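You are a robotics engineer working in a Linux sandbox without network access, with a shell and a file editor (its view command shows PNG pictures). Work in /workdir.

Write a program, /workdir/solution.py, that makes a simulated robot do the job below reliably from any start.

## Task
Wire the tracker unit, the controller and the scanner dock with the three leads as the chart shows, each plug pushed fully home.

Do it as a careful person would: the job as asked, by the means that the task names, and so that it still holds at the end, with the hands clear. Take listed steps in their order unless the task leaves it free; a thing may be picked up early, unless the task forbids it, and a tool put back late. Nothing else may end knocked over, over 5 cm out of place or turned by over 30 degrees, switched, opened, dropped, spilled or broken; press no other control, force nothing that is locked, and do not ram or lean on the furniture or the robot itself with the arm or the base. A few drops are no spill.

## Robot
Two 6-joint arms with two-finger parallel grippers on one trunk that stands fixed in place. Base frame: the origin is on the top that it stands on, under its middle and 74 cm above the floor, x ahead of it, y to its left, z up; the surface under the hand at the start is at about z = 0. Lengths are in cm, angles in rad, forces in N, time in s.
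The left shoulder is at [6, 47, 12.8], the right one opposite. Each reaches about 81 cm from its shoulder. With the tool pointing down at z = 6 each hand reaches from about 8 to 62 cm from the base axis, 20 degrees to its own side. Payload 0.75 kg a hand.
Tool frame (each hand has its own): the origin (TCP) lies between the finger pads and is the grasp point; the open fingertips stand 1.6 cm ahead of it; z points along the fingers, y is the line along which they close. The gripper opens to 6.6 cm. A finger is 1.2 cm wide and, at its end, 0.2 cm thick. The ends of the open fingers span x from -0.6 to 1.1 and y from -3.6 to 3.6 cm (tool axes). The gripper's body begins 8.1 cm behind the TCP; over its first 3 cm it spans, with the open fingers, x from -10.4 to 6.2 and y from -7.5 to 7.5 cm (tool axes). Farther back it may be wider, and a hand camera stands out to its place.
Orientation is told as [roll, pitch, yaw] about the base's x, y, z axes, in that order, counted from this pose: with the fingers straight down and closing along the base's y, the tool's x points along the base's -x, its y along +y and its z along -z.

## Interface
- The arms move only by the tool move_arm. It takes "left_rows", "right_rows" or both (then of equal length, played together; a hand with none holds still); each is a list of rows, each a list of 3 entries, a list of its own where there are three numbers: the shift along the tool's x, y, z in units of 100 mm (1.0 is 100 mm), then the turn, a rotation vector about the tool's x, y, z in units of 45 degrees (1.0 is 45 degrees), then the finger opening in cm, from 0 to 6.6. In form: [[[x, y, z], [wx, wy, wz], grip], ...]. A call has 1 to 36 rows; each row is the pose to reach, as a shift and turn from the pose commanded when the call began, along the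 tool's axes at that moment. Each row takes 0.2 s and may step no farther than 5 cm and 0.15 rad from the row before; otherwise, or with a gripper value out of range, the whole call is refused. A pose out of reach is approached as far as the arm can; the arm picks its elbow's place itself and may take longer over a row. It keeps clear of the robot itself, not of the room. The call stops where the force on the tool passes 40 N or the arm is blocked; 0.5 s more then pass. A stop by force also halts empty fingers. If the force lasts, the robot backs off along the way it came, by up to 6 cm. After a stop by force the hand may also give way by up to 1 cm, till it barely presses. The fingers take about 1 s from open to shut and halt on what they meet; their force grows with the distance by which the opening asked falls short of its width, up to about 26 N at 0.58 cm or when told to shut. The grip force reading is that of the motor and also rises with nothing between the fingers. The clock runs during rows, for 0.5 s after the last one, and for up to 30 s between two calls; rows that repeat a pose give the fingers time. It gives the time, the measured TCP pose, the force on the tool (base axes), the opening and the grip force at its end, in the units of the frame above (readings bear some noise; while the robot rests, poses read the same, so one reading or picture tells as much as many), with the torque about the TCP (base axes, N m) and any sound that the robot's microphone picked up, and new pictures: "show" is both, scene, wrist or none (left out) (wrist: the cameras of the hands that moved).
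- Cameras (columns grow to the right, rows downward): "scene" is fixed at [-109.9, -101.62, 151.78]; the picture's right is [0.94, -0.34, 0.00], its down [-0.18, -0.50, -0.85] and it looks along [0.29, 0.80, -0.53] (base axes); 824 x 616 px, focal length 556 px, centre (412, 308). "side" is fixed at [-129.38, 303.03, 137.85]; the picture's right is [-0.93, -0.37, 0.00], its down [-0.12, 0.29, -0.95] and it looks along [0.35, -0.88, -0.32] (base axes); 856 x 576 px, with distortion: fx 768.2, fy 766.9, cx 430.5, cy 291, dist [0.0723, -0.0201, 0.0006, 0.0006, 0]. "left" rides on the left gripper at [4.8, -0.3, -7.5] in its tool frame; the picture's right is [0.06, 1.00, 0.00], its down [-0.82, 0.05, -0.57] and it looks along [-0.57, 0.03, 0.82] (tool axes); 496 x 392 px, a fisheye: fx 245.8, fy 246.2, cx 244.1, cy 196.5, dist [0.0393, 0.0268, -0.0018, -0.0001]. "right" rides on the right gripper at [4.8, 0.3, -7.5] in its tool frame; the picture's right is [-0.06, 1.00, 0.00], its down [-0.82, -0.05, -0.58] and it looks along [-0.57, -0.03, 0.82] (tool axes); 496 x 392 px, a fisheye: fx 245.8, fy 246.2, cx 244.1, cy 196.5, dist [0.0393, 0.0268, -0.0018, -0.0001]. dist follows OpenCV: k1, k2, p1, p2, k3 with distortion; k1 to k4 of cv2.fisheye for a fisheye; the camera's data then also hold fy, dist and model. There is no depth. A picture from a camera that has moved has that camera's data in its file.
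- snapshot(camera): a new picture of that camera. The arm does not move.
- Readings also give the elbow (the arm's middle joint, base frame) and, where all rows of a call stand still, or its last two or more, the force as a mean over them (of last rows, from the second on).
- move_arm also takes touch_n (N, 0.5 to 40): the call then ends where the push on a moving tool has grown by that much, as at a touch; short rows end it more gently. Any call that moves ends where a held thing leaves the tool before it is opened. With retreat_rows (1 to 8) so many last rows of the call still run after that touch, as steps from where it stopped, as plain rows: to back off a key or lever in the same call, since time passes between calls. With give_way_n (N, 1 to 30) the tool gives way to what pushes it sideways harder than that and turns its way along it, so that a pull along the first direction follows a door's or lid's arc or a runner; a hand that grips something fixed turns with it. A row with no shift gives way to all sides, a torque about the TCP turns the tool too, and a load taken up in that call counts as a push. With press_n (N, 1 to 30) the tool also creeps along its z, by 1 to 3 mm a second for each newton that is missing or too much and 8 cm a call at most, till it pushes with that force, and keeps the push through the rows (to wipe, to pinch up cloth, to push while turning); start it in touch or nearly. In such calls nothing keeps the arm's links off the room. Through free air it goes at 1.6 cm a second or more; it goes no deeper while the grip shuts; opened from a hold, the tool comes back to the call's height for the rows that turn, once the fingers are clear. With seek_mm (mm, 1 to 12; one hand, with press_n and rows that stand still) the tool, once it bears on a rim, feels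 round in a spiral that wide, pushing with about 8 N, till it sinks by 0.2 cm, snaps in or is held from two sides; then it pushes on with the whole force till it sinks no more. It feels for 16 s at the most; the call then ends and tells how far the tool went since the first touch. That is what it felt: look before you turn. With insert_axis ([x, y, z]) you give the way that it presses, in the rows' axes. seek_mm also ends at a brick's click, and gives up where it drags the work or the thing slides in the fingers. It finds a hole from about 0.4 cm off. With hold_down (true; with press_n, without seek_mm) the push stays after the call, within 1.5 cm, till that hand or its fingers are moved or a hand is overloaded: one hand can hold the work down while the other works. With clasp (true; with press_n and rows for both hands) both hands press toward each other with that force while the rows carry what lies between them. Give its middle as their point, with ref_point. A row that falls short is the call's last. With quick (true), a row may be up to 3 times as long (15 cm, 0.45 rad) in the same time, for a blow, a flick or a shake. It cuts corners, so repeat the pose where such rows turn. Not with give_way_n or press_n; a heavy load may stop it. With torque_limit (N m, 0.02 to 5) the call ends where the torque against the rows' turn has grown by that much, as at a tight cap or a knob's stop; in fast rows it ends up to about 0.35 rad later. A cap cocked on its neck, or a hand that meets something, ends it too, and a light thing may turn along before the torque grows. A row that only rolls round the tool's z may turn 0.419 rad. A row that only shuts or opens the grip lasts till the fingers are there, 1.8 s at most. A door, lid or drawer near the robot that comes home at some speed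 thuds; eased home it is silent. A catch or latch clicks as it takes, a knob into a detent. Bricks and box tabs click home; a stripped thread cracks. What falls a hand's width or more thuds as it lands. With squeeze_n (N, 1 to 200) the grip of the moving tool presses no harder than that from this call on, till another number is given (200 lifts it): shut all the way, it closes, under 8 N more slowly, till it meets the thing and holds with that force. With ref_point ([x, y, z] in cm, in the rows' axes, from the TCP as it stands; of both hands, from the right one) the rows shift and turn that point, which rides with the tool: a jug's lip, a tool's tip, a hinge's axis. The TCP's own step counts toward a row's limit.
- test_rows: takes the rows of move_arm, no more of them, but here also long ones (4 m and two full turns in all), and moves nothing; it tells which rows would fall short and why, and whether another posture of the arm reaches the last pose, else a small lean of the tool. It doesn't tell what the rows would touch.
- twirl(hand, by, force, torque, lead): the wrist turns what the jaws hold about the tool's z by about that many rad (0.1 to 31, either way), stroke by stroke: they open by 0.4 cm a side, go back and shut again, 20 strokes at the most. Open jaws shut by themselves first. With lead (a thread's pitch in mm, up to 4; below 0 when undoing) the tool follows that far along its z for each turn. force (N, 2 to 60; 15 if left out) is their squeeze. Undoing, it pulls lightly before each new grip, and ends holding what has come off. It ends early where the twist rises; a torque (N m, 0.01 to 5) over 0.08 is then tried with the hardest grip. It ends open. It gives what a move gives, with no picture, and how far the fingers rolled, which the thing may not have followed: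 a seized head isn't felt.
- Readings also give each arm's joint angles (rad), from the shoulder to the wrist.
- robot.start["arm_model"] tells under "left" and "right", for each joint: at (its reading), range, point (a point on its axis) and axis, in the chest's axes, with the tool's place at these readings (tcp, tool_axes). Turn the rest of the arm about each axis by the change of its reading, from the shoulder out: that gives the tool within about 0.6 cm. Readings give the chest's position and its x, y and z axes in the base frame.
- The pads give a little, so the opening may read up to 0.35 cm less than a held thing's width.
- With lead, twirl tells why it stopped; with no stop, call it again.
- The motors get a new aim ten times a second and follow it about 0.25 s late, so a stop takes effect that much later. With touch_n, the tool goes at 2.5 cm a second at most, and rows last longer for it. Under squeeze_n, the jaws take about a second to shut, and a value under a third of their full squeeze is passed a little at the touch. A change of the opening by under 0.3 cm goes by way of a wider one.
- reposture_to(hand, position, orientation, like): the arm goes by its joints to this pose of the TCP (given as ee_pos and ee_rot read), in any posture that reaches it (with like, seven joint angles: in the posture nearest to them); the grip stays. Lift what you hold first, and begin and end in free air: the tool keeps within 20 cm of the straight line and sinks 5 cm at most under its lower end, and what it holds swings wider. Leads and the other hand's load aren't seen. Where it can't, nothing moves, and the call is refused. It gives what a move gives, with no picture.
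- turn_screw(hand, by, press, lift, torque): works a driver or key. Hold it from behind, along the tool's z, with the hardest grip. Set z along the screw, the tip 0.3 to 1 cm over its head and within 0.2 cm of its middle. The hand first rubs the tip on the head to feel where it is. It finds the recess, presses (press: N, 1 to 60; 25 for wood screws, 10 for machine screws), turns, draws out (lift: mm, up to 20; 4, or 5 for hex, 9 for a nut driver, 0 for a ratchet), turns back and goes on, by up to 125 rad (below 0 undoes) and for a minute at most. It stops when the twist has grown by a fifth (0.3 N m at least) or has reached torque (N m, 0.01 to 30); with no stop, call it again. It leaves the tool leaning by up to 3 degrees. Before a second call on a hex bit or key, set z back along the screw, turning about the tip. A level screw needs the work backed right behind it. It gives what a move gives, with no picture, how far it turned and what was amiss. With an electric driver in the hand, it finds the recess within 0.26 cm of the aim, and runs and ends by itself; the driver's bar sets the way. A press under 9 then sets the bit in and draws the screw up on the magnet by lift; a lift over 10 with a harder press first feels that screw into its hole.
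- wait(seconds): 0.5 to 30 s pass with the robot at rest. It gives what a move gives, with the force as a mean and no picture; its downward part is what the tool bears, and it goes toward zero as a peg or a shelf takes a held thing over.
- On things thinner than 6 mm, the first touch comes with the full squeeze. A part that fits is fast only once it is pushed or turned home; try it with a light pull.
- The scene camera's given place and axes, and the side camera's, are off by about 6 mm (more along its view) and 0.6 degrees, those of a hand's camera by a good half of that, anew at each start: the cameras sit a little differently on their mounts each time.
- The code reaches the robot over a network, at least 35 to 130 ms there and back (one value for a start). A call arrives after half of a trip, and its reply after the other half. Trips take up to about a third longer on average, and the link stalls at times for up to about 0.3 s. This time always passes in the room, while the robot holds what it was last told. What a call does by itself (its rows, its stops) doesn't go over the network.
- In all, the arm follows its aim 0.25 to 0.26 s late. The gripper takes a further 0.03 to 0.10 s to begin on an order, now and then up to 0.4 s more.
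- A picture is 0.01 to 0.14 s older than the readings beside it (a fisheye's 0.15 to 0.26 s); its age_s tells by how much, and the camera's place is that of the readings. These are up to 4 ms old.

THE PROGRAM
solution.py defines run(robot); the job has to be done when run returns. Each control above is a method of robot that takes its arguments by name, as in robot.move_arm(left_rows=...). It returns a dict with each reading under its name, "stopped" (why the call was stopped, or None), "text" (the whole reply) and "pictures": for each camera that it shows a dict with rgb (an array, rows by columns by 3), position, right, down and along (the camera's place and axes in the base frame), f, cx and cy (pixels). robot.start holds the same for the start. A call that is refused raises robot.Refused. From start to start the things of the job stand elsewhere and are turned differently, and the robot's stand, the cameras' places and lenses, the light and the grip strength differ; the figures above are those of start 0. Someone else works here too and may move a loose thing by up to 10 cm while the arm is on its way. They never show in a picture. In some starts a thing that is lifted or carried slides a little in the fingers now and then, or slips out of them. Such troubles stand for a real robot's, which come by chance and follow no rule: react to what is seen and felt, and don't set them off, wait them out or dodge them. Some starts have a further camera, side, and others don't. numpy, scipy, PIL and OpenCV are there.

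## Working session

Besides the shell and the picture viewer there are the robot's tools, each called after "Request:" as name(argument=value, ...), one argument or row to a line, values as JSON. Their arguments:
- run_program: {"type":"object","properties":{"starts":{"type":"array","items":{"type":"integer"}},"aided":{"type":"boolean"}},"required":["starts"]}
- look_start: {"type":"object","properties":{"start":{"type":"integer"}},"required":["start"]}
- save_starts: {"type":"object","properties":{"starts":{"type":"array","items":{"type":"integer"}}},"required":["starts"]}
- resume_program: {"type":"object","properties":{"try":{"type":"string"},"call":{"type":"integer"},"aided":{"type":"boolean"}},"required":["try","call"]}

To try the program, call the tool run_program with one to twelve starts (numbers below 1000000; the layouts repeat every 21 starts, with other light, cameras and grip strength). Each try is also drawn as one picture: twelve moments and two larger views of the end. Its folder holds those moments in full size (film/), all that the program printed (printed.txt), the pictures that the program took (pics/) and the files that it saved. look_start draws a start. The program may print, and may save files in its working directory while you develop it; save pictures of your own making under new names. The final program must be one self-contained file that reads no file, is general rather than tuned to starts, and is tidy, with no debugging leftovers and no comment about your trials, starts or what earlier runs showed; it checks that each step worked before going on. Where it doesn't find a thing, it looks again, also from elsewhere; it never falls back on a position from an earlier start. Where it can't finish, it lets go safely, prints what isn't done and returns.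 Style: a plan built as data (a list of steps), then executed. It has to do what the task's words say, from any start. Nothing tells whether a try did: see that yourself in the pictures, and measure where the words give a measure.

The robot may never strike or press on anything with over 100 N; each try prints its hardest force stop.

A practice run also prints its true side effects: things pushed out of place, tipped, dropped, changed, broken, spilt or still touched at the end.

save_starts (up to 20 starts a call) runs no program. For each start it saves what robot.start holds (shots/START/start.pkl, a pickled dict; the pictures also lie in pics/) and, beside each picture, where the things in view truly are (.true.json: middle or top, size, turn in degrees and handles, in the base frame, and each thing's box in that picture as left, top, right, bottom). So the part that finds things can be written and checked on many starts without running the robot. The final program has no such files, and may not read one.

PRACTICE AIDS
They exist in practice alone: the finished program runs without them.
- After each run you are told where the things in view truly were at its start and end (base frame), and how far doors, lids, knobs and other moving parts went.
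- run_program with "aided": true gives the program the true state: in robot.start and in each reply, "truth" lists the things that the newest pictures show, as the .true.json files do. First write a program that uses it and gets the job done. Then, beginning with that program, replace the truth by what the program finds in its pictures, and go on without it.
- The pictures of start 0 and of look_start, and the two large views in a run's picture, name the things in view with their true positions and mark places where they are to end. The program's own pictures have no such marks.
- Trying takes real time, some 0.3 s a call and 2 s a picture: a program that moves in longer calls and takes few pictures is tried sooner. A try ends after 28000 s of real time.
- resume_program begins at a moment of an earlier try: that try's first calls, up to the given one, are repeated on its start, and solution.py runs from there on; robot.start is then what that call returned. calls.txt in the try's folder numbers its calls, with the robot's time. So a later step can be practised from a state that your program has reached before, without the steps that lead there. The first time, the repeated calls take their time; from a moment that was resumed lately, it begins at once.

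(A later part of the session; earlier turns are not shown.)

```bash
cd /workdir && sed -n 340,372p src/a_base.py; cat src/b_chart.py src/c_hand.py
```

```text
def match_unit(unit, marks):
    """The unit's pose, as one picture has it, if that shows a bezel for each of its sockets."""
    offsets, kinds = socket_offsets(unit), [kind != "usb" for _, kind in UNITS[unit][3]]
    for row in combinations(sorted(marks, key=lambda mark: -mark[0][1]), len(offsets)):
        spots = np.array([spot[:2] for spot, _, _ in row])
        steps = -np.diff(spots, axis=0) / UNITS[unit][2]
        across = steps.mean(0)
        if (np.abs(steps - across).max() < 0.2 and 0.72 < across[1] < 1.3 and abs(across[0]) < 0.6
                and sum(mark[2] != kind for mark, kind in zip(row, kinds)) < len(kinds) / 2):
            pairs = [((0, y, SOCKET_HEIGHT), mark[1]) for y, mark in zip(offsets, row)]
            return (*spots.mean(0), np.arctan2(-across[0], across[1])), pairs
    return None


class Bench:
    """Where the three units stand, and where a hand truly is among them."""

    def __init__(self):
        self.units = {}
        self.plugged = {}  # socket: colour of the plug in it

    def socket(self, name):
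        for unit, (_, _, _, sockets) in UNITS.items():
            for y, (label, _) in zip(socket_offsets(unit), sockets):
                if label == name:
                    return self.units[unit] @ pose((0, y, SOCKET_HEIGHT))

    def clearance(self, poses, points):
        """The least distance from the units and their plugs to points that ride on these poses;
        below zero inside them."""
        world = np.concatenate([place(T, points) for T in poses])
# ------------------------------------------------------------------------------------- chart

CHART_CELL = 0.1


def chart_picture(view, controller):
    """The picture redrawn upright and without distortion, on a wall behind the controller."""
    z, y = np.meshgrid(np.arange(38, 4, -CHART_CELL), np.arange(38, -38, -CHART_CELL), indexing="ij")
    pixels = view.project(place(controller, np.stack([np.full_like(y, 34), y, z], -1)))
    image = cv2.remap(view.smooth, *pixels.astype(np.float32).transpose(2, 0, 1), cv2.INTER_LINEAR)
    return image * view.shows(pixels)[..., None]


def on_panel(image, corners, across, up):
    """The colours on a grid of places, given as shares of a panel's width and height."""
    across, up = (share[..., None] for share in np.meshgrid(across, up))
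    lower, upper = (corners[a] * (1 - across) + corners[b] * across for a, b in ((0, 1), (3, 2)))
    return np.stack([sample(image[..., c], lower * (1 - up) + upper * up) for c in range(3)], -1)


def find_panels(image):
    """The dark boxes on white paper that stand for units: {unit: corners, from the lower left}."""
    paper, panels = np.percentile(image.min(2), 94), {}
    dark = (image.min(2) < 0.62 * paper).astype(np.uint8)
    for operation, size in ((cv2.MORPH_OPEN, 3), (cv2.MORPH_CLOSE, 5)):
        dark = cv2.morphologyEx(dark, operation, np.ones((size, size)))
    for outline in cv2.findContours(dark, cv2.RETR_LIST, cv2.CHAIN_APPROX_SIMPLE)[0]:
        if 0 < cv2.contourArea(outline, True) < 12 / CHART_CELL ** 2:  # lettering and sockets
            cv2.fillPoly(dark, [outline], 1)
    dark = cv2.morphologyEx(dark, cv2.MORPH_OPEN, np.ones((25, 25)))
    for outline in cv2.findContours(dark, cv2.RETR_LIST, cv2.CHAIN_APPROX_NONE)[0]:
        points = np.float32(outline[:, 0])
        corners = points[np.argmax(points @ [[-1, 1, 1, -1], [1, 1, -1, -1]], 0)]
        width, height = np.linalg.norm(corners[[1, 3]] - corners[0], axis=1) * CHART_CELL
        if not (4 < height < 11 and 0.8 * height < width < 4 * height
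                and abs(cv2.contourArea(outline) / cv2.contourArea(corners) - 1) < 0.15):
            continue
        steps = np.linspace(0.15, 0.85, 8)
        beside = on_panel(image, corners, [-0.8 / width, 1 + 0.8 / width], steps)
        red, green, _ = np.median(on_panel(image, corners, steps, steps), (0, 1))
        if np.median(beside, 0).min() > 0.7 * paper:
            panels["tracker unit" if red > 1.8 * green else
                   "controller" if width > 1.7 * height else "scanner dock"] = corners
    return panels


def lines_on_chart(view, controller):
    """For each socket on the panels in view, whether a line in its lead's colour leaves it."""
    image, lines = chart_picture(view, controller), {}
    for unit, corners in find_panels(image).items():
        sockets = UNITS[unit][3]
        for k, (name, _) in enumerate(sockets):
            across = (k + np.linspace(0.1, 0.9, 30)) / len(sockets)
            strip = on_panel(image, corners, across, np.linspace(-0.16, -0.04, 6)).mean(0)
            tints = LEADS[COLOUR_FOR[name]].tints
            lines[name] = np.min(strip / np.median(strip, 0) @ tints.T, 1).max() > 0.08
    return lines


# ------------------------------------------------------------------------------------- hands

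def box_points(*spans):
    return np.array(list(product(*(np.linspace(a, b, int((b - a) / 1.5) + 2) for a, b in spans))))


GRIPPER_BODY = np.r_[box_points((-2.7, 2.9), (-7.5, 7.5), (-9, -7.9)),  # the rail
                     box_points((-10.4, -2.7), (-2.6, 2.6), (-11.5, -10.4)),  # the box at the front
                     box_points((-11.9, -11), (-2.6, 2.6), (-16, -12.5)),  # its upper end
                     box_points((3, 6.4), (-1.4, 1.4), (-8, -6.8))]  # the camera
ROUND_ABOUT = np.r_[np.eye(6)[:2], -np.eye(6)[:3], [(0, 0, 0, 0, 0, 0.2), (0, 0, 0, 0, 0, -0.2)]]
FOOT_SIZE = 10.2  # from the arm's first axis to the sides of its foot
HAND_LENGTH, ARM_LENGTH = 20.0, 58.5  # from the TCP to the wrist, and from there to the shoulder


@lru_cache(32)
def hand_points(gap):
    """Points on the fingers and on the lower side of the gripper's body, in the tool's axes."""
    tips, roots = (np.array([(x, y, z) for x, z in np.linspace(rear, front, 3) for y in ys])
                   for rear, front, ys in ((TIP_REAR[::2], TIP_FRONT[::2], (0, 0.25)),
                                           ((2.8, -8.1), (-3.6, -8.1), (0.5, 3.4))))
    finger = np.linspace(tips, roots, 16).reshape(-1, 3) + [0, gap / 2, 0]
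    return np.r_[finger, finger * [1, -1, 1], GRIPPER_BODY]


class Hand:
    """One arm. Poses given to it are true poses: it allows for the error of its readings and
    for the dead band of its joints."""

    def __init__(self, robot, name):
        self.robot, self.name = robot, name
        self.side = 1 if name == "left" else -1
        self.model = robot.start["arm_model"][name]
        self.chest = np.array(robot.start["chest position"], float)
        self.shoulder = np.array(self.model["point"][0][:2]) + self.chest[:2]
        self.rest = tool_pose((24, 38 * self.side, 25))
        self.mount = None
        self.errors = []  # (pose as read, twist from there to the true pose)
        self._take(robot.start)
        self.commanded, self.grip = self.read, WIDE_OPEN
        self.sag = np.zeros(6)  # the middle of each joint's dead band
        self.heard = ""

    def _take(self, reply):
        self.read = tool_pose(reply[self.name + "_ee_pos"], *reply[self.name + "_ee_rot"])
        self.joints = np.delete(reply[self.name + "_joint angles"], 2)
        self.gap = reply[self.name + "_finger_gap"]
        self.rests_on_something = reply[self.name + "_ft_force"][2] > TOUCH

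    def kinematics(self, joints):
        """The tool's pose and the Jacobian at these joint angles."""
        model, T, axes, points = self.model, pose(self.chest), [], []
        for j, angle in zip((0, 1, 3, 4, 5, 6), joints):
            axis, point = unit_vectors(np.array(model["axis"][j])), np.array(model["point"][j])
            axes.append(T[:3, :3] @ axis)
            points.append(place(T, point))
            turn = cv2.Rodrigues(axis * (angle - model["at"][j]))[0]
            T = T @ pose(point - turn @ point, turn)
        T = T @ pose(model["tcp"], Rotation.from_matrix(np.transpose(model["tool_axes"])).as_matrix())
        return T, np.r_[np.cross(axes, T[:3, 3] - np.array(points)).T, np.transpose(axes)]

    def joints_for(self, T, joints):
        for _ in range(4):
            now, J = self.kinematics(joints)
            joints = joints + np.clip(np.linalg.lstsq(J, twist_between(now, T), rcond=1e-4)[0], -0.3, 0.3)
        return joints

    def error_at(self, T):
        if not self.errors:
            return np.zeros(6)
        reads, errors = (np.array(column) for column in zip(*self.errors))
        weight = 0.7 ** np.arange(len(reads))[::-1].clip(0, 6) / (apart(reads, T) + 1.5) ** 4
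        return np.average(errors, 0, weight)

    @property
    def tool(self):
        return nudged(self.read, self.error_at(self.read))

    @property
    def at_ease(self):
        """The command under which the arm stays where it is, without strain."""
        return nudged(self.read, self.kinematics(self.joints)[1] @ self.sag)

    def _rows(self, poses):
        back = self.commanded[:3, :3].T
        twists = [twist_between(self.commanded, T) for T in poses]
        return {self.name + "_rows": [
            [(back @ t[:3] / 10).tolist(), (back @ t[3:] / (np.pi / 4)).tolist(), float(self.grip)]
            for t in twists]}

    def play(self, poses):
        """Runs commanded poses, one to a row. Tells whether all of them were within reach."""
        rows = [T for a, b in zip([self.commanded] + poses, poses) for T in line(a, b, 4.0, 0.13)]
        self.heard = ""
        while rows:
            part, rows = rows[:36], rows[36:]
            try:
                reply = self.robot.move_arm(**self._rows(part))
            except self.robot.Refused as refusal:
                raise Trouble(str(refusal)) from refusal
            self._take(reply)
            self.commanded = part[-1]
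            self.heard += str(reply.get("heard", ""))
            fell_short = "out of reach" in reply["text"]
            if "the commanded pose is now the measured one" in reply["text"]:
                self.commanded, self.sag = self.read, np.zeros(6)
            elif fell_short or reply["stopped"]:
                self.commanded = self.at_ease
            if reply["stopped"]:
                raise Trouble(reply["stopped"])
            if fell_short:
                return False
        return True

    def as_read(self, T):
        return nudged(T, -self.error_at(T))

    def reaches(self, poses, margin=0.0):
        """Whether the arm could go through these true poses, and by a margin round the last."""
        keep = np.unique(np.linspace(0, len(poses) - 1, 36 - len(ROUND_ABOUT)).round().astype(int))
        poses = [poses[k] for k in keep] + [nudged(poses[-1], margin * way) for way in ROUND_ABOUT]
        try:
            reply = self.robot.test_rows(**self._rows([self.as_read(T) for T in poses]))
        except self.robot.Refused:
            return False
        return "fall short" not in reply["text"]

    def lead(self):
        """How far each joint's command lies ahead of the joint."""
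        J = self.kinematics(self.joints)[1]
        return np.linalg.lstsq(J, twist_between(self.read, self.commanded), rcond=1e-4)[0]

    def move(self, *goals, grip=None, speed=3.0):
        """Goes along straight lines through the goals, speed cm to a row."""
        self.grip = self.grip if grip is None else grip
        goals = [self.read] + [self.as_read(goal) for goal in goals]
        start, joints, commands = self.joints, self.joints, []
        lean = np.clip((self.lead() - self.sag) / PLAY, -1, 1)
        for T in (T for a, b in zip(goals, goals[1:]) for T in line(a, b, speed, 0.11)):
            before, joints = joints, self.joints_for(T, joints)
            step = joints - before
            lean = np.where(np.abs(step) > 0.0008, np.sign(step), lean)
            commands.append(nudged(T, self.kinematics(joints)[1] @ (self.sag + lean * PLAY)))
        if not self.play(commands + commands[-1:] * 2):
            if apart(self.read, goals[-1]) > 1.5:
                raise Trouble(f"the {self.name} hand does not reach that far")
        elif not self.rests_on_something:
            lead = self.lead()
            moved = (np.abs(self.joints - start) > 0.003) & (np.abs(step) > 0.0008)
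            sag = np.where(moved, lead - lean * PLAY, np.clip(self.sag, lead - PLAY, lead + PLAY))
            self.sag = np.clip(sag, -0.04, 0.04)

    def settle(self, goal, tolerance=0.1, **options):
        """Moves to the goal and corrects until the readings agree with it."""
        for _ in range(3):
            self.move(goal, **options)
            if self.rests_on_something or np.linalg.norm(self.tool[:3, 3] - goal[:3, 3]) < tolerance:
                break

    def lower(self, goal, step):
        """Sinks toward the goal in small steps, and rests where it meets something."""
        for T in line(self.tool, goal, step):
            self.move(T)
            if self.rests_on_something:
                self.play([self.at_ease] * 2)
                break

    def radius(self, T):
        return np.linalg.norm(T[:2, 3] - self.shoulder)

    def bearing(self, point):
        return np.arctan2(*(point[:2] - self.shoulder)[::-1])

    def from_foot(self, points):
        """How far places on the table lie from the arm's eight-sided foot."""
        x, y = np.abs(points[:, :2] - self.shoulder).T
        return np.max([x, y, (x + y) / np.sqrt(2)], 0) - FOOT_SIZE

    def room(self, T, gap):
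        """Roughly how far the hand at this pose stays from the arm's own base and from the trunk."""
        points = place(T, hand_points(gap))
        columns = ((self.shoulder, 11, 8.7), ((0, 0), 6, 4), ((0, 0), 2.5, np.inf))  # axis, radius, top
        return min(np.maximum(np.hypot(*(points[:, :2] - axis).T) - radius, points[:, 2] - top).min()
                   for axis, radius, top in columns)

    def swing(self, start, goal):
        """Poses from start to goal that keep away from the arm's base and unwind the wrist."""
        places, angles = np.array([start[:3, 3], goal[:3, 3]]), np.array([lean_of(start), lean_of(goal)])
        radii = np.minimum([self.radius(start), self.radius(goal)], 30)
        count = int(max(np.linalg.norm(places[1] - places[0]) / 2.5, np.ptp(angles, axis=0).max() / 0.1)) + 1
        poses = []
        for share in np.arange(1, count + 1) / count:
            position, least, lean = ((1 - share) * ends[0] + share * ends[1] for ends in (places, radii, angles))
            out = position[:2] - self.shoulder
            position[:2] = self.shoulder + out * max(1, min(least, 22) / np.linalg.norm(out))
            poses.append(tool_pose(position, *lean))
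        return poses

    def raised(self, T, height):
        """A pose lifted to a height, and drawn in if the arm is too short for it there."""
        T = shifted(T, (0, 0, max(0, height - T[2, 3])))
        wrist = place(T, (0, 0, -HAND_LENGTH)) - (*self.shoulder, self.chest[2])
        share = np.sqrt(ARM_LENGTH ** 2 - wrist[2] ** 2) / np.hypot(*wrist[:2])
        return shifted(T, wrist * (1, 1, 0) * min(0, share - 1))

    def way_over(self, start, goal, height=SAFE_HEIGHT):
        """Poses up from start, across at a height and down to the goal."""
        a, b = self.raised(start, height), self.raised(goal, height)
        return line(start, a, 2.5) + self.swing(a, b) + line(b, goal, 2.5)

    def travel(self, goal, grip=WIDE_OPEN):
        self.move(*self.way_over(self.tool, goal), grip=grip)

    def bear(self, goal, force, point):
        """Commands what it takes to push with this force at this point while standing at the goal.
        A fading shake of the joints takes their friction out."""
        T = nudged(goal, -self.error_at(self.read))
        J = self.kinematics(self.joints)[1]
        strain = J.T @ np.r_[force, np.cross(point - goal[:3, 3], force)] / STIFFNESS
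        lead = self.sag + strain / max(1, np.abs(strain).max() / GREATEST_STRAIN)
        shake = [nudged(T, J @ (lead + k * PLAY)) for k in (1.5, -1.3, 1.1, -0.9, 0.7, 0) for _ in range(2)]
        self.play(line(self.commanded, shake[-1], 0.7) + shake + shake[-1:])

    def poise(self, goal):
        """Comes to rest at a goal in free air, and notes the joints' sag there."""
        self.bear(goal, np.zeros(3), goal[:3, 3])
        self.sag = np.clip(0.4 * self.sag + 0.6 * self.lead(), -0.04, 0.04)

    def set_grip(self, grip):
        self.grip = grip
        self.play([self.commanded] * 3)

    def snap(self):
        reply = self.robot.snapshot(camera=self.name)
        view = View(reply["pictures"][self.name], self.read, self.gap)
        if self.mount is not None:
            view.mount, view.tool = self.mount, self.tool
            view.mask_fingers()
        return view

    def learn(self, view):
        self.errors.append((view.read, twist_between(view.read, view.tool)))
```

```bash
cd /workdir && sed -n 1,340p src/d_job.py
```

```text
# --------------------------------------------------------------------------------------- job

PAD = np.array([0.3, 0.0, 1.13])  # the place between the pads that holds a plug's axis
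HAND_SPREAD = np.array([0.3, 0.3, 0.3, 0.015, 0.015, 0.015])
IN_HAND = np.array([0.5, 0.15, 0.5, 0.03, 0.2, 0.05])
IN_SOCKET = np.array([0.6, 0.08, 0.08, 0.03, 0.05, 0.05])
AIM_OFFSETS = ((0, 0), (0, 0), (0, 0.15), (0, -0.15), (0.15, 0), (-0.15, 0), (0, 0.28), (0, -0.28))
FIRM_PUSH, GREATEST_PUSH = 16.0, 26.0
EMPTY_GAP = 0.12
FOOT_MARGIN = 0.9
AROUND_FINGERS = np.array(list(product(np.linspace(-2, 2, 13), np.linspace(-3, 3, 19), [0])))

# frame: the pose of the plug or piece of cable to be pinched. tool and held: the tool's pose in
# that frame, before and after the fingers have turned the thing square to them. spot: where to
# lay it down, or None if the grasp takes a plug to its socket.
Grasp = namedtuple("Grasp", "hand frame tool held opening spot", defaults=[None])


def grasp_pose(pitch, along, turn=0.0):
    """The tool's pose, in a plug's axes, that pinches it at this place along its axis."""
    T = tool_pose((0, 0, 0), 0, pitch, turn)
    return shifted(T, (along, 0, 0) - place(T, PAD))


WORKING_PITCH = -0.3
WORKING_GRASP = grasp_pose(WORKING_PITCH, -1.7)


def lying(T):
    """A plug's pose without its roll and with only a little pitch."""
    return pose(T[:3, 3], euler(0, np.clip(-np.arcsin(T[2, 0]), -0.15, 0.15), heading(T)))


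class Job:
    def __init__(self, robot):
        self.bench = Bench()
        self.hands = [Hand(robot, "left"), Hand(robot, "right")]
        self.hand = self.hands[1]  # the hand at work
        self.wiring = {}  # socket: colour
        self.seen = {}  # socket: where its plug was last seen
        self.clutter = {colour: np.zeros(TABLE.shape[:2]) for colour in LEADS}
        self.hold = None  # the pose of the held plug in the tool's axes
        self.tried = []  # the tool's pose in each grasp so far

    # ---- looking

    def use(self, hand):
        if hand is not self.hand:
            self.hand.travel(self.hand.rest)
        self.hand = hand

    def masked(self, view):
        """The pixels taken up by the fingers and by the plugs in the sockets."""
        hidden = view.hidden
        for name, colour in self.bench.plugged.items():
            hidden = hidden | covered(view, self.bench.socket(name), LEADS[colour].body, LEADS[colour].boot)
        return hidden

    def look(self):
        view = self.hand.snap()
        if self.bench.locate(view, HAND_SPREAD, self.masked(view)):
            self.hand.learn(view)
        return view

    def survey(self):
        """Calibrates the hand cameras and finds the units."""
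        groups = [[] for _ in self.hands]
        for x, z, pitch, places in ((21, 17, -0.58, (36, 20, 4)), (19, 15, -0.55, (28, 12, -2)),
                                    (22, 19, -0.5, (41, 24, 8))):
            for hand, views in zip(self.hands, groups):
                self.use(hand)
                for y in places:
                    hand.travel(tool_pose((x, y * hand.side, z), 0, pitch))
                    views.append(hand.snap())
                hand.travel(tool_pose((18, 20 * hand.side, 18), 0, 0.2))
                hand.mount = calibrate_mount(views + [hand.snap()])
                for view in views:
                    view.mount = hand.mount
                    view.mask_fingers()
            try:
                self.bench.survey(groups)
            except Trouble as trouble:
                print("looking again:", trouble)
                continue
            for hand, views in zip(self.hands, groups):
                for view in views:
                    hand.learn(view)
            return
        raise Trouble("the units are not found")

    def read_chart(self):
        """Rules out the sockets that no line leaves, until two are left for each lead."""
        controller, lines = self.bench.units["controller"], {}
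        self.use(min(self.hands, key=lambda hand: hand.radius(controller)))
        for yaw, x in product((0, 0.25, -0.25), (0, 5, -6)):
            self.hand.travel(controller @ tool_pose((x, 0, 19), 0, -0.58, yaw))
            lines.update(lines_on_chart(self.hand.snap(), controller))
            wiring = {name: colour for name, colour in COLOUR_FOR.items() if lines.get(name, True)}
            if sorted(wiring.values()) == sorted(2 * list(LEADS)):
                self.wiring = wiring
                return
        raise Trouble("the chart cannot be read")

    def note_leads(self, view, colour):
        """Notes where cables lie, and returns the loose plugs of a colour in the picture."""
        hidden = self.masked(view)
        pixels, shown = from_above(view, hidden)
        for other in LEADS:
            self.clutter[other][shown] = sample(likeness(view.smooth, other), pixels[shown])
        return find_plugs(view, colour, hidden)

    def search(self, colours, attempt=0):
        """Looks over the whole table and gives each empty socket a loose plug of its lead."""
        sightings = {colour: [] for colour in colours}
        x, z, pitch, places = ((21, 19, 0.3, (42, 14)), (27, 16, 0.2, (52, 32, 8)),
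                               (16, 22, 0.45, (28, 6)))[attempt]
        for hand in sorted(self.hands, key=lambda hand: hand is not self.hand):
            self.use(hand)
            for y in places:
                hand.travel(tool_pose((x, y * hand.side, z), 0, pitch))
                view = self.look()
                for colour in colours:
                    sightings[colour] += [(share - 0.02 * np.linalg.norm(T[:3, 3] - view.camera[:3, 3]), T)
                                          for T, share in self.note_leads(view, colour)]
        for colour in colours:
            self.assign(colour, [T for _, T in sorted(sightings[colour], key=lambda entry: -entry[0])])

    def assign(self, colour, sightings):
        """Gives each empty socket of a lead the nearer of its plugs; the best sightings are first."""
        empty = [name for name in self.wiring
                 if self.wiring[name] == colour and name not in self.bench.plugged]
        plugs = []
        for T in sightings:
            if len(plugs) < len(empty) and all(distance(T, other) > 6 for other in plugs):
                plugs.append(T)
        for name in empty:
            self.seen.pop(name, None)
        costs = np.reshape([distance(self.bench.socket(name), T) ** 2 for name in empty for T in plugs],
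                           (len(empty), len(plugs)))
        self.seen.update({empty[i]: plugs[j] for i, j in zip(*linear_sum_assignment(costs))})

    def hands_for(self, name):
        """The hands, the one nearer to the socket first."""
        return sorted(self.hands, key=lambda hand: hand.radius(self.bench.socket(name)))

    def nearest_plug(self, name, view, limit):
        plugs = [T for T, _ in self.note_leads(view, self.wiring[name])]
        distances = [distance(T, self.seen[name]) for T in plugs]
        return lying(plugs[np.argmin(distances)]) if plugs and min(distances) < limit else None

    def look_down(self, target, yaw=0.0):
        """Looks at a place on the table from as nearly above it as the robot's body allows."""
        above = flat_pose(*target[:2, 3], yaw) @ tool_pose((3, 0, SAFE_HEIGHT), 0, 0.2)
        out = above[:2, 3] - self.hand.shoulder
        above[:2, 3] += out * max(0, 19 / np.linalg.norm(out) - 1)
        above[0, 3] = max(above[0, 3], np.sqrt(max(0, 13 ** 2 - above[1, 3] ** 2)))
        self.hand.travel(self.hand.raised(above, SAFE_HEIGHT))
        return self.look()

    def find(self, name):
        """Looks down on the loose plug for a socket, searching for it if it has gone."""
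        for attempt in range(4):
            if name in self.seen:
                middle = self.seen[name] @ MIDDLE
                self.use(min(self.hands_for(name), key=lambda hand: max(hand.radius(middle), 51)))
                plug = self.nearest_plug(name, self.look_down(middle), 14)
                if plug is not None:
                    self.seen[name] = plug
                    return plug
            if attempt < 3:
                self.search([self.wiring[name]], attempt)
        raise Trouble("the plug is not found")

    def see_held(self, name):
        """Measures how the plug lies in the fingers; returns its tip's place in the socket's axes."""
        hand, colour = self.hand, self.wiring[name]
        lead, view = LEADS[colour], hand.snap()
        guess = view.tool @ self.hold
        for slid in (0, -0.7, 0.7):
            plug, share = fit_plug(view, colour, guess @ pose((slid, 0, 0)), IN_HAND, pinched=True)
            if share > 0.7:
                break
        else:
            raise Trouble("the plug is not seen in the fingers")
        hold = inverse(view.tool) @ plug
        up = unit_vectors(np.cross(hold[:3, 0], (0, 1, 0)))
        self.hold = pose(hold[:3, 3], np.array([hold[:3, 0], np.cross(up, hold[:3, 0]), up]).T)
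        if self.bench.locate(view, HAND_SPREAD, self.masked(view) | covered(view, plug, lead.body, lead.pin, lead.boot)):
            hand.learn(view)
        self.seen[name] = view.tool @ self.hold
        return place(inverse(self.bench.socket(name)) @ self.seen[name], (lead.length, 0, 0))

    # ---- planning

    def littered(self, points, colours=LEADS):
        """The share of these places on the table where a lead lies."""
        return np.mean(np.max([on_table(self.clutter[colour], points) for colour in colours], 0))

    def hindrance(self, plug, along, skew, opening):
        """How much lies beside a plug where the fingers would come down and close."""
        half = opening / 2 + 0.5
        swept = place(flat_pose(along, 0, skew), list(product(np.linspace(-0.8, 0.8, 7),
                                                              np.linspace(-half, half, 25), [0])))
        own_width = np.where((-3.6 < swept[:, 0]) & (swept[:, 0] < 0.6), 1.3, 0.9)
        return self.littered(place(plug, swept[np.abs(swept[:, 1]) > own_width]))

    def fits(self, tool, opening, margin=0.6):
        """Whether the hand can come down to this pose and shut, clear of units and their plugs."""
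        above = [shifted(tool, (0, 0, z)) for z in (0, 1.5, 3, 5, 8)]
        return min(self.bench.clearance(above, hand_points(opening)),
                   self.bench.clearance([tool], hand_points(1.0))) > margin

    def reaches(self, hand, *tools, margin=0.0):
        poses = [hand.tool]
        for tool in tools:
            poses += hand.way_over(poses[-1], tool, SAFE_HEIGHT if len(poses) == 1 else 8)
        return hand.reaches(poses[1:], margin)

    def free_spots(self, name, plug):
        """Places from which the working grasp can take a plug to this socket, the best first."""
        socket, inserter = self.bench.socket(name), self.hands_for(name)[0]
        others = [colour for colour in LEADS if colour != self.wiring[name]]
        area, spots = box_points((-4, 1), (-2.5, 2.5), (0, 0)), []
        area = np.r_[area, area + 0.4, area - 0.4]
        for x, y, turn in product(np.arange(-20, -5, 2.0), np.arange(-18, 19, 2.0), (0, 0.5, -0.5, 1, -1)):
            spot = socket @ flat_pose(x, y, turn, PLUG_RADIUS - SOCKET_HEIGHT)
            taking, way = spot @ WORKING_GRASP, distance(spot, plug)
            if 22 < inserter.radius(taking) < 54 and distance(taking, np.eye(4)) > 15 and way > 2.5:
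                cost = 0.3 * way + 0.2 * np.hypot(x + 10, y) + 2 * abs(turn)
                cost += 2 * abs(wrapped(heading(spot) - heading(plug)))
                spots.append((cost + 60 * self.littered(place(spot, area), others), spot))
        return [spot for _, spot in sorted(spots, key=lambda entry: entry[0])]

    def choose_spot(self, spots, hand, start, held):
        """The best of the spots to which a hand can carry a plug from the tool's pose start."""
        usable = (spot for spot in spots[:200]
                  if self.fits(spot @ WORKING_GRASP, 4, 1.5) and self.fits(spot @ held, 3.5, 1.0))
        return next((spot for spot in islice(usable, 0, 16, 3)
                     if self.reaches(hand, start, spot @ held, margin=1.0)), None)

    def grasp_options(self, hand, sites, direct):
        """Ways to pinch at one of the sites (frame, place along it, cost), the best first.
        Direct ones leave the hand turned as a socket needs it."""
        pitches = (WORKING_PITCH,) if direct else (-0.55, -0.3, -0.1, 0.1, 0.3, 0.5)
        options = []
        for (frame, along, site_cost), skew, width in product(sites, (0, 0.4, -0.4, 0.75, -0.75), (4.0, 2.9)):
            opening = min((width + 1.2 * abs(np.sin(skew))) / np.cos(skew), WIDE_OPEN)
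            hindrance = self.hindrance(frame, along, skew, opening)
            if direct and hindrance > 0.03 or abs(skew) > 0.5 and (direct or along > 0):
                continue
            for pitch, flip in product(pitches, (0,) if direct else (0, np.pi)):
                tool = grasp_pose(pitch, along, flip + skew)
                room, turn = hand.room(frame @ tool, opening), abs(lean_of(frame @ tool)[2])
                repeats = sum(np.exp(-apart(frame @ tool, earlier) / 5) for earlier in self.tried)
                cost = (site_cost + (4 - width) / 2 + 2 * abs(pitch - WORKING_PITCH) + 3 * abs(skew)
                        + turn + 100 * hindrance + 3 * max(0, 1.5 - room) + 2 * repeats)
                if room > -1 and not (direct and repeats > 1.5):
                    options.append((cost, Grasp(hand, frame, tool, grasp_pose(pitch, along, flip), opening)))
        return (grasp for _, grasp in sorted(options, key=lambda option: option[0])
                if self.fits(grasp.frame @ grasp.tool, grasp.opening))

    def within_reach(self, options, margin):
        """Those of the best options that the arm reaches with this margin."""
        for grasp in islice(options, 50):
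            hand, start = grasp.hand, grasp.frame @ grasp.tool
            self.use(hand)
            if abs(hand.grip - grasp.opening) > 0.4 and hand.room(start, WIDE_OPEN) < 3.5:
                hand.set_grip(grasp.opening)  # the reach is reckoned with the fingers as they stand
            if self.reaches(hand, start, margin=margin):
                yield grasp

    def choose_grasp(self, name, margin):
        """The best way to take a plug: straight to its socket, or else to a better place."""
        plug, socket, spots = self.seen[name], self.bench.socket(name), None
        hands = sorted(self.hands, key=lambda hand: hand is not self.hand)
        working = {-1.7: 0, -2.1: 0.4, -1.35: 0.4}
        other = {-0.7: 0.5, -2.7: 0.5, 0.8: 1.5, max(0.8, LEADS[self.wiring[name]].length - 0.6): 1.5, -3.7: 1.5}
        for direct, hand in product((True, False), hands):
            if hand.radius(plug) > 59 or direct and hand.radius(socket) > 57:
                continue
            sites = [(plug, *site) for site in (working if direct else {**working, **other}).items()]
            for grasp in self.within_reach(self.grasp_options(hand, sites, direct), margin):
                if direct and self.reaches(hand, plug @ grasp.tool, socket @ grasp.held):
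                    return grasp
                if not direct:
                    spots = spots or self.free_spots(name, plug)
                    spot = self.choose_spot(spots, hand, plug @ grasp.tool, grasp.held)
                    if spot is not None:
                        return grasp._replace(spot=spot)
        return None

    def cable_grasps(self, pieces, start):
        """Ways to pinch a cable at one of its pieces, as near to a pose on it as may be."""
        sites = [(piece, 0, 0.2 * distance(piece, start)) for piece in pieces
                 if 2 < distance(piece, start) < 22]
        return self.within_reach(self.grasp_options(self.hand, sites, False), 1.2)

    def choose_tow(self, name):
        """The best way to pinch a plug's cable and draw the plug into the open."""
        hand, plug, colour = self.hand, self.seen[name], self.wiring[name]
        target = plug @ pose((-11, 0, 0))
        self.clutter[colour][:] = 0
        self.note_leads(self.look_down(target, hand.bearing(target[:3, 3])), colour)
        ways = [(spot - plug)[:3, 3] * (1, 1, 0) for spot in self.free_spots(name, plug)
                if distance(spot, plug) > 7]
        for grasp in self.cable_grasps(cable_pieces(self.clutter[colour]), plug @ pose((-4, 0, 0))):
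            slack = distance(grasp.frame, plug)
            ends = [pose(plug[:3, 3] + way + slack * unit_vectors(way), grasp.frame[:3, :3]) for way in ways]
            end = self.choose_spot(ends, hand, grasp.frame @ grasp.tool, grasp.held)
            if end is not None:
                return grasp._replace(spot=end)
        return None

    def choose_pull(self, name, contact):
        """The best way to draw a socket's cable away from its contact with the arm's foot."""
        hand, colour = self.hand, self.wiring[name]
        others = [other for other in LEADS if other != colour]
        pieces = [piece for piece in cable_pieces(self.clutter[colour])
                  if distance(piece, self.bench.socket(name)) > 14]
        for grasp in self.cable_grasps(pieces, pose(contact)):
            way = unit_vectors(grasp.frame[:3, 3] - contact) + 0.5 * euler(0, 0, hand.bearing(contact))[:, 0]
            ends = [shifted(grasp.frame, euler(0, 0, turn) @ (7 * unit_vectors(way)))
                    for turn in sorted(np.linspace(-0.6, 0.6, 9), key=abs)]
            ends.sort(key=lambda end: self.littered(place(end, AROUND_FINGERS), others).round(2))
            end = self.choose_spot(ends, hand, grasp.frame @ grasp.tool, grasp.held)
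            if end is not None:
                return grasp._replace(spot=end)
        raise Trouble("the lead cannot be drawn away from the arm's foot")

    # ---- moving plugs

    def approach(self, name, grasp):
        """Brings the open fingers down round the plug. False if it turns out to lie elsewhere."""
        hand, plug = grasp.hand, grasp.frame
        self.tried.append(plug @ grasp.tool)
        hand.travel(shifted(plug @ grasp.tool, (0, 0, 7)), grasp.opening)
        for height, limit in ((3, 6.0), (0.1, 4.0)):
            found = self.nearest_plug(name, self.look(), 14)
            if found is None:
                return False
```

```bash
cd /workdir && sed -n 340,680p src/d_job.py; cat src/dbg.py; cat tr.sh
```

```text
                return False
            self.seen[name] = found
            goal = found @ grasp.tool
            if (apart(found, plug) > limit or not self.fits(goal, grasp.opening, 0.3)
                    or not hand.reaches([goal], 0.2)):
                return False
            plug = found
            hand.settle(shifted(goal, (0, 0, height)), speed=1.5)
        return self.centre(name, grasp.tool, ON_TABLE)

    def centre(self, name, tool, spread):
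        """Corrects the open fingers' place round the plug by sight, and keeps them off the table.
        Tells whether they stand right."""
        hand, rise = self.hand, 0.0
        for rounds_left in range(4, -1, -1):
            view = self.look()
            plug, share = fit_plug(view, self.wiring[name], self.seen[name], spread)
            if share < 0.5:
                return False
            self.seen[name] = lying(plug)
            miss = (self.seen[name] @ tool - view.tool)[:3, 3]
            if hand.rests_on_something:
                rise = max(rise, -miss[2]) + 0.12
            elif np.linalg.norm(miss + (0, 0, rise)) < (0.17 if rounds_left > 1 else 0.4):
                return rise < 0.5
            if rounds_left:
                hand.settle(shifted(self.seen[name] @ tool, (0, 0, rise)), speed=1.0)
        return False

    def tow(self, name, grasp):
        """Pinches a cable, with the fingertips on the table, and takes it to the grasp's spot."""
        hand, frame, colour = grasp.hand, grasp.frame, self.wiring[name]
        self.tried.append(frame @ grasp.tool)
        hand.travel(shifted(frame @ grasp.tool, (0, 0, 4)), grasp.opening)
        self.note_leads(self.look(), colour)
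        offsets = np.linspace(-1.5, 1.5, 31)
        amounts = [self.littered(place(frame, box_points((-1, 1), (y - 0.2, y + 0.2), (0, 0))), [colour])
                   for y in offsets]
        goal = frame @ pose((0, offsets[np.argmax(amounts)], 0)) @ grasp.tool
        hand.move(shifted(goal, (0, 0, 0.8)), speed=1.0)
        hand.lower(shifted(goal, (0, 0, -1.4)), 0.2)
        self.pinch(grasp.held)
        self.lay_down(name, grasp.spot)

    def pinch(self, held):
        self.hand.set_grip(0)
        if self.hand.gap < EMPTY_GAP:
            raise Trouble("the fingers closed on nothing")
        self.hold = inverse(held)

    def carry(self, name, goal, height):
        """Takes the held plug to a pose of the tool, past the units and the plugs in them."""
        hand, lead = self.hand, LEADS[self.wiring[name]]
        points = np.r_[hand_points(hand.gap), place(self.hold, np.r_[lead.pin, lead.body][::3])]
        start = hand.tool
        margin = min(1.0, self.bench.clearance([start, goal], points) - 0.2)
        room = min(1.5, hand.room(start, hand.gap), hand.room(goal, hand.gap)) - 0.5
        for level, ahead in product((height, 9, 11, SAFE_HEIGHT), (0, -4, 4, -8, 8, 12)):
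            via = shifted(start, (ahead, 0, 0))
            poses = line(start, via, 2.5) + hand.way_over(via, goal, level)
            if (self.bench.clearance(poses, points) > margin
                    and all(hand.room(T, hand.gap) > room for T in poses) and hand.reaches(poses)):
                hand.move(*poses)
                return
        raise Trouble("there is no free way for the plug")

    def lay_down(self, name, spot):
        hand = self.hand
        goal = spot @ inverse(self.hold)
        self.carry(name, shifted(goal, (0, 0, 2)), 4)
        self.look()
        hand.lower(shifted(goal, (0, 0, 0.25)), 0.4)
        self.release(3.5)
        self.lift()

    def release(self, opening):
        self.hold = None
        self.hand.set_grip(opening)

    def aim(self, name, depth, offset=(0, 0)):
        """The tool's pose that puts the held plug's tip this deep into the socket."""
        length = LEADS[self.wiring[name]].length
        return self.bench.socket(name) @ pose((depth - length, *offset)) @ inverse(self.hold)

    def push(self, name, stance, depth, force, offset):
        """Pushes along the socket's axis with the tool turned as in the stance; the fingers swivel
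        on the plug only to stay off the unit. Returns the tip's place."""
        hand = self.hand
        pinched = place(self.hold, place(inverse(self.hold), PAD) * [1, 0, 0])
        point = place(self.aim(name, depth, offset), pinched)
        for swivel in np.arange(0, 0.3, 0.03):
            goal = pose(point, stance[:3, :3] @ euler(0, -swivel, 0)) @ pose(-pinched)
            if self.bench.clearance([goal], hand_points(hand.gap)) > 0.45:
                break
        hand.bear(goal, force * self.bench.socket(name)[:3, 0], point)
        return self.see_held(name)

    def well_held(self):
        pad = place(inverse(self.hold), PAD)
        slant = np.arccos(np.clip(self.hold[:3, 0] @ WORKING_GRASP[0, :3], -1, 1))
        return -2.7 < pad[0] < -1.1 and abs(pad[2]) < 0.7 and slant < 0.3

    def enter(self, name):
        """Aims the tip at the hole and pushes lightly until it is in. Returns the tip's place."""
        hand = self.hand
        self.see_held(name)
        hand.poise(self.aim(name, -1.2))
        self.see_held(name)
        for offset in np.array(AIM_OFFSETS) + (0, LEADS[self.wiring[name]].rise):
            if not self.well_held():
                raise Trouble("the plug has shifted in the fingers")
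            for _ in range(4):
                hand.poise(self.aim(name, -0.6, offset))
                if np.linalg.norm(self.see_held(name)[1:] - offset) < 0.13:
                    break
            stance = self.aim(name, 0)
            for force in (1.5, 4.5, 8):
                tip = self.push(name, stance, 0.3, force, offset)
                if tip[0] > 0.22:
                    return tip
                if tip[0] < 0.1 and np.linalg.norm(tip[1:]) > 0.3:
                    break
            self.push(name, stance, -0.7, 0, offset)
        raise Trouble("the plug does not find the hole")

    def drive_home(self, name, tip):
        """Pushes harder and harder until the plug has snapped in and goes no further, then lets
        go of it. Tells whether it got that far."""
        hand, length = self.hand, LEADS[self.wiring[name]].length
        stance, offset = self.aim(name, 0), np.clip(tip[1:], -0.15, 0.15)
        force, home = 4.0, False
        while force <= GREATEST_PUSH and not home:
            before, tip = tip, self.push(name, stance, min(tip[0] + 0.3, length), force, offset)
            advance = tip[0] - before[0]
            home = force >= FIRM_PUSH and advance < 0.06 and tip[0] > length - 0.3
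            force = max(force + (3 if advance < 0.15 else 0.3), FIRM_PUSH * ("snap" in hand.heard))
            if not self.well_held():
                break
        if self.push(name, stance, tip[0], 0, offset)[0] < 0.5 * length:
            raise Trouble("the plug does not go in")
        self.release(3.2)
        return home

    def depth_short(self, name):
        """How far the plug stands out from its home in the socket; None if it is not there."""
        colour, socket, view = self.wiring[name], self.bench.socket(name), self.look()
        for out in np.arange(0, LEADS[colour].length, 0.8):
            plug, share = fit_plug(view, colour, socket @ pose((-out, 0, 0)), IN_SOCKET)
            seat = (inverse(socket) @ plug)[:3, 3]
            if share > 0.6 and np.hypot(*seat[1:]) < 0.8:
                self.seen[name] = plug
                return -seat[0]
        return None

    def seat(self, name):
        """With the open hand at a socket: grasps the plug that sticks in it and pushes it home."""
        self.bench.plugged.pop(name, None)
        self.hand.settle(lying(self.seen[name]) @ WORKING_GRASP, speed=1.0)
        if not self.centre(name, WORKING_GRASP, IN_SOCKET):
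            raise Trouble("the plug has left the socket")
        self.pinch(WORKING_GRASP)
        return self.drive_home(name, self.see_held(name))

    def confirm(self, name, pushed_home):
        """Sees that the plug is home, pushing it again if it is not, and lifts the hand."""
        for allowed in (0.125, 0.17, 0.22, 0.3):
            short = self.depth_short(name)
            if short is None:
                break
            if pushed_home and short < allowed:
                self.bench.plugged[name] = self.wiring[name]
                self.lift()
                return
            pushed_home = self.seat(name)
        raise Trouble("the plug is not home")

    def lift(self):
        tool = self.hand.tool
        if tool[2, 3] < SAFE_HEIGHT - 1:
            near = self.bench.clearance([tool], hand_points(self.hand.gap)) < 1.5
            self.hand.move(shifted(tool, (-0.8 * near, 0, 3)),
                           self.hand.raised(shifted(tool, (-1.2 * near, 0, 3)), SAFE_HEIGHT), speed=1.5)

    def look_at_socket(self, name):
        self.use(self.hands_for(name)[0])
        self.hand.travel(shifted(self.bench.socket(name) @ WORKING_GRASP, (-2, 0, 6)), 4.0)
        self.bench.plugged.pop(name, None)

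    # ---- steps

    def connect(self, name):
        if name in self.bench.plugged:
            return
        if name in self.seen and apart(self.seen[name], self.bench.socket(name)) < 3.5:
            self.look_at_socket(name)
            if self.depth_short(name) is not None:
                self.confirm(name, False)
                return
        for _ in range(8):
            plug = self.find(name)
            grasp = self.choose_grasp(name, 0.8)
            tow = None if grasp else self.choose_tow(name)
            if tow:
                self.tow(name, tow)
                self.seen[name] = shifted(plug, 7 * unit_vectors((tow.spot - plug)[:3, 3]))
                continue
            grasp = grasp or self.choose_grasp(name, 0.2)
            if grasp is None:
                raise Trouble("no hand can take the plug where it lies")
            if not self.approach(name, grasp):
                continue
            self.pinch(grasp.held)
            self.hand.move(shifted(self.hand.tool, (0, 0, 1.2)), speed=0.4)
            if grasp.spot is not None:
                self.lay_down(name, grasp.spot)
                self.seen[name] = grasp.spot
                continue
            self.see_held(name)
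            self.carry(name, self.aim(name, -1.8), 8)
            self.confirm(name, self.drive_home(name, self.enter(name)))
            return
        raise Trouble("the plug could not be taken")

    def clear(self, name):
        """Sees that the cable from a socket does not lie against the foot of the nearer arm."""
        hand, socket, colour = self.hands_for(name)[0], self.bench.socket(name), self.wiring[name]
        self.use(hand)
        for _ in range(5):
            hand.travel(socket @ tool_pose((-8.5, 0, 13), 0, 0.3))
            self.clutter[colour][:] = 0
            self.note_leads(self.look(), colour)
            cable = TABLE[self.clutter[colour] > 0.5]
            near = cable[hand.from_foot(cable) < FOOT_MARGIN]
            if len(near) < 3:
                return
            self.tow(name, self.choose_pull(name, near.mean(0)))
        raise Trouble("the lead lies against the arm's foot")

    def check(self, name):
        if name in self.bench.plugged:
            self.look_at_socket(name)
            self.confirm(name, True)

    def put_aside(self, name):
        """Draws the held plug back from the units and lays it down if there is a good place."""
        hand = self.hand
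        if self.bench.clearance([hand.tool], hand_points(2)) < 6:
            hand.move(shifted(hand.tool, (-3, 0, 0)), speed=0.7)
        plug = hand.tool @ self.hold
        spot = self.choose_spot(self.free_spots(name, plug), hand, hand.tool, inverse(self.hold))
        if spot is not None:
            self.lay_down(name, spot)
            self.seen[name] = spot

    def let_go(self, name):
        """Lays down what the hand holds and lifts the hand clear."""
        hand = self.hand
        if self.hold is not None:
            self.seen[name] = hand.tool @ self.hold
        if self.hold is not None and hand.gap > EMPTY_GAP:
            with reported("while laying the plug aside"):
                self.put_aside(name)
        if self.hold is not None and hand.gap > EMPTY_GAP:
            with reported("while lowering the plug"):
                hand.lower(shifted(hand.tool, (0, 0, min(0, 1.2 - (hand.tool @ self.hold)[2, 3]))), 0.4)
        with reported("while lifting the hand"):
            self.release(max(hand.grip, 3.5))
            self.lift()

    def withdraw(self):
        for hand in self.hands:
            with reported(f"while withdrawing the {hand.name} hand"):
                hand.travel(hand.rest)


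# -------------------------------------------------------------------------------------- plan

Step = namedtuple("Step", "action socket")
TRIES = 5


def make_plan(job):
    """The steps. A plug that lies where another lead will hang goes before that lead. Otherwise
    the longest lead is last, and the plugs nearest to the trunk are first."""
    sockets = {name: job.bench.socket(name) for name in job.wiring}
    plugs = {name: job.seen.get(name, sockets[name]) @ MIDDLE for name in job.wiring}

    def cost(name):
        total = 0.002 * min(distance(plugs[name], np.eye(4)), 25)
        for other in job.wiring:
            x, y, _ = place(inverse(sockets[name]), plugs[other][:3, 3])
            if job.wiring[other] == job.wiring[name]:
                total += 0.002 * distance(sockets[name], sockets[other])
            elif other in waiting:
                total += np.clip(1 + x / 25, 0, 1) * np.clip(1.5 - abs(y) / 5, 0, 1)
        return total

    waiting, order = list(job.wiring), []
    while waiting:
        order.append(min(waiting, key=cost))
        waiting.remove(order[-1])
    outer = [name for name in order if job.hands_for(name)[0].radius(sockets[name]) < 30]
    return ([Step("connect", name) for name in order] + [Step("clear", name) for name in outer]
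            + [Step("check", name) for name in order])


def execute(job, plan):
    """Runs the steps. One that fails is tried again after the other connections."""
    queue, failures = deque(plan), Counter()
    while queue:
        action, name = queue.popleft()
        try:
            getattr(job, action)(name)
        except Trouble as trouble:
            print(f"{action} {name}: {trouble}")
            job.let_go(name)
            failures[name] += 1
            if failures[name] < TRIES:
                connections = [step for step in queue if step.action == "connect"]
                checks = [step for step in plan if step.action != "connect"]
                queue = deque(connections + [Step("connect", name)] + checks)


def run(robot):
    job = Job(robot)
    with reported("stopped"):
        job.survey()
        job.read_chart()
        job.search(LEADS)
        execute(job, make_plan(job))
    job.withdraw()
    missing = [name for name in job.wiring if name not in job.bench.plugged] if job.wiring else ["all"]
    print("not connected: " + ", ".join(missing) if missing else "all three leads are connected")


import pickle, time, functools, traceback
np.set_printoptions(precision=2, suppress=True, linewidth=200)
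def show(T): return np.r_[T[:3,3],np.degrees(Rotation.from_matrix(T[:3,:3]).as_euler('xyz'))]
def showt(T): return np.r_[T[:3,3],np.degrees(lean_of(T))]
def deg(t): return np.r_[t[:3],np.degrees(t[3:])]
TR=open('trace.txt','w'); LOG=[]; VIEWS={}; JOB=[]
def ncall(): return len(LOG)
def tr(*a): print('%4d'%ncall(),*a,file=TR,flush=True)
class Logged:
    def __init__(s, robot): s.r=robot; s.start=robot.start; s.Refused=robot.Refused; s.last=robot.start
    def __getattr__(s, n):
        f=getattr(s.r,n)
        def g(**k):
            try: r=f(**k)
            except s.r.Refused as e:
                LOG.append((n,k,str(e))); tr('REFUSED',n,e); raise
            LOG.append((n,k,{a:b for a,b in r.items() if a!='pictures'}))
            if n=='move_arm':
                s.last=r
                if r.get('heard'): tr('   SOUND',r['heard'])
                if r['stopped']: tr('   STOPPED',r['stopped'])
                for l in r['text'].split('\n'):
                    if 'out of reach' in l: tr('   ',l[:60],'...',l[-90:])
            return r
        return g
def wrap(cls,name,post=None,pre=None):
    f=getattr(cls,name)
    def g(self,*a,**k):
        if pre: pre(self,*a,**k)
        r=f(self,*a,**k)
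        if post: post(self,r,*a,**k)
        return r
    setattr(cls,name,g)
PENDING=[]
def pack(n,v):
    d={k:x for k,x in v.__dict__.items() if k not in('rgb','smooth','hidden')}
    d['jpg']=cv2.imencode('.jpg',v.rgb,[1,97])[1]; VIEWS[n]=d
def keep(h,v):
    v.hand=h.name; PENDING.append((ncall(),v))
    while len(PENDING)>(9 if ncall()<24 else 2): pack(*PENDING.pop(0))
wrap(Hand,'snap',keep)
NLOC=[0]
wrap(Bench,'locate',lambda s,r,*a: NLOC.__setitem__(0,r))
QS=[0]; _fp=fit_plug
def fit_plug(*a,**k):
    r=_fp(*a,**k); QS[0]=r[1]; return r
def force(j): 
    l=j.hand.robot.last; return np.array(l.get(j.hand.name+'_mean force',l[j.hand.name+'_ft_force']))
wrap(Job,'survey',lambda j,r: tr('units',[show(T)[[0,1,5]] for T in j.bench.units.values()],[show(h.mount)[:3] for h in j.hands]))
wrap(Job,'read_chart',lambda j,r: tr('wiring',j.wiring))
wrap(Job,'search',lambda j,r,*a: tr('search',a[1:],{n:show(T)[[0,1,5]] for n,T in j.seen.items() if n not in j.bench.plugged}))
wrap(Job,'connect',pre=lambda j,n,*a,**k: tr('===== connect',n,a,k,'t=%.0f'%j.hand.robot.last['time_s']))
wrap(Job,'check',pre=lambda j,n: tr('===== check',n))
wrap(Job,'let_go',pre=lambda j,n: tr('===== let_go',n,traceback.format_exc().split('\n')[-2]))
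wrap(Job,'nearest_plug',lambda j,r,*a: tr('  plug',None if r is None else show(r),'loc',NLOC[0],'tool',showt(j.hand.tool)))
def trg(j,g,n,*a):
    if g is None: tr(' grasp none',a)
    else: tr(' grasp' if a else ' TOW',a,g.hand.name,showt(g.frame@g.tool),'along %.1f open %.1f room %.1f'%(place(g.tool,PAD)[0],g.opening,g.hand.room(g.frame@g.tool,g.opening)),None if g.spot is None else show(g.spot)[[0,1,5]])
wrap(Job,'choose_grasp',trg); wrap(Job,'choose_tow',trg); wrap(Job,'choose_pull',lambda j,g,c,p: (tr(' PULL contact',p),trg(j,g,c)))
wrap(Job,'clear',pre=lambda j,n: tr('===== clear',n))
wrap(Hand,'from_foot',lambda h,r,p: tr('  from foot %.2f loc %d'%(r.min(initial=99),NLOC[0])))
wrap(Job,'centre',lambda j,r,n,tool,*a: tr('  centre',r,show(j.seen[n]),'q %.2f'%QS[0],'off',deg(twist_between(j.hand.tool,j.seen[n]@tool)),'F',force(j)))
wrap(Job,'pinch',lambda j,r,*a: tr('  pinch',j.hand.gap,showt(j.hand.tool),force(j)))
wrap(Job,'see_held',lambda j,t,n: tr('  held q %.2f loc %d pad'%(QS[0],NLOC[0]),place(inverse(j.hold),PAD),'rot',show(WORKING_GRASP@j.hold)[4:],'tip',t,show(inverse(j.bench.socket(n))@j.seen[n])[4:],'F',force(j),j.hand.gap))
wrap(Job,'push',pre=lambda j,n,st,*a: tr(' push',np.round(a[:2],2),np.array(a[2:])))
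wrap(Job,'depth_short',lambda j,r,n: tr('  short',r if r is None else round(r,2),'q %.2f loc %d'%(QS[0],NLOC[0]),show(inverse(j.bench.socket(n))@j.seen[n])))
wrap(Job,'lay_down',lambda j,r,*a: tr('  laid',showt(j.hand.tool),force(j)))
wrap(Job,'__init__',lambda j,r,*a: JOB.append(j))
_run=run
def run(robot):
    robot=Logged(robot)
    try: _run(robot)
    finally:
        while PENDING: pack(*PENDING.pop(0))
        pickle.dump((LOG,VIEWS,JOB[0].bench.units),open('log.pkl','wb'))
# sh tr.sh run [pattern of section]  : brief trace, or the full section for a socket
if [ -z "$2" ]; then grep -v "push\|held q\|  plug \|centre True" runs/$1/trace.txt | cut -c1-170; else awk -v p="$2" '/=====/{on=index($0,p)} on' runs/$1/trace.txt | cut -c1-190; fi
```

```bash
cd /workdir && sh tr.sh 025_start47 clear; sed -n 425,445p runs/025_start47/calls.txt | cut -c1-200; ls runs/025_start47
```

```text
 386 ===== clear DATA
 389   from foot 10.13 loc 40
 389 ===== clear SYNC
 391   from foot -0.12 loc 38
 394  PULL contact [12.05 38.17  0.8 ]
 394  TOW () left [  8.86  31.89   1.97   0.   -17.19  72.78] along 0.0 open 4.0 room 1.7 [ 7.96 25.   72.78]
 404   pinch 0.28 [  8.41  32.     1.99   0.15 -17.14  72.85] [ 0.86 -1.34 -0.74]
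 415   laid [ 5.18 22.55 14.47  0.01 -9.89 69.54] [ 0.17  0.33 -2.57]
 417   from foot 0.76 loc 51
 420  PULL contact [10.88 36.38  0.8 ]
 420  TOW () left [  8.32  32.14   1.92   0.   -31.51  61.6 ] along 0.0 open 4.0 room 2.0 [ 6.86 25.63 61.6 ]
 429   pinch 0.3 [  7.79  32.31   1.98  -0.32 -31.54  61.8 ] [-0.34  0.07 -0.1 ]
 439    STOPPED stopped in row 3 (left hand): the force on the tool passed its limit at 40 N (the readings are from after the stop); the commanded pose is now the measured one
 450 ===== clear DATA
 452   from foot 10.13 loc 55
 452 ===== clear SYNC
 454   from foot 1.47 loc 41
 454 ===== clear TRIGGER
 457   from foot 9.60 loc 47
425 630.6 s move_arm
426 631.8 s move_arm
427 633.0 s move_arm
428 633.9 s move_arm
429 635.5 s move_arm
430 635.6 s test_rows
431 637.8 s move_arm
432 637.9 s snapshot
433 639.1 s move_arm
434 640.3 s move_arm
435 641.5 s move_arm
436 642.6 s move_arm
437 643.8 s move_arm
438 645.0 s move_arm
439 646.1 s move_arm
440 646.2 s test_rows
441 646.2 s test_rows
442 649.2 s move_arm
443 649.3 s snapshot
444 650.5 s move_arm
445 651.7 s move_arm
calls.txt
film
film.png
log.pkl
pics
printed.txt
solution.py
trace.txt
```

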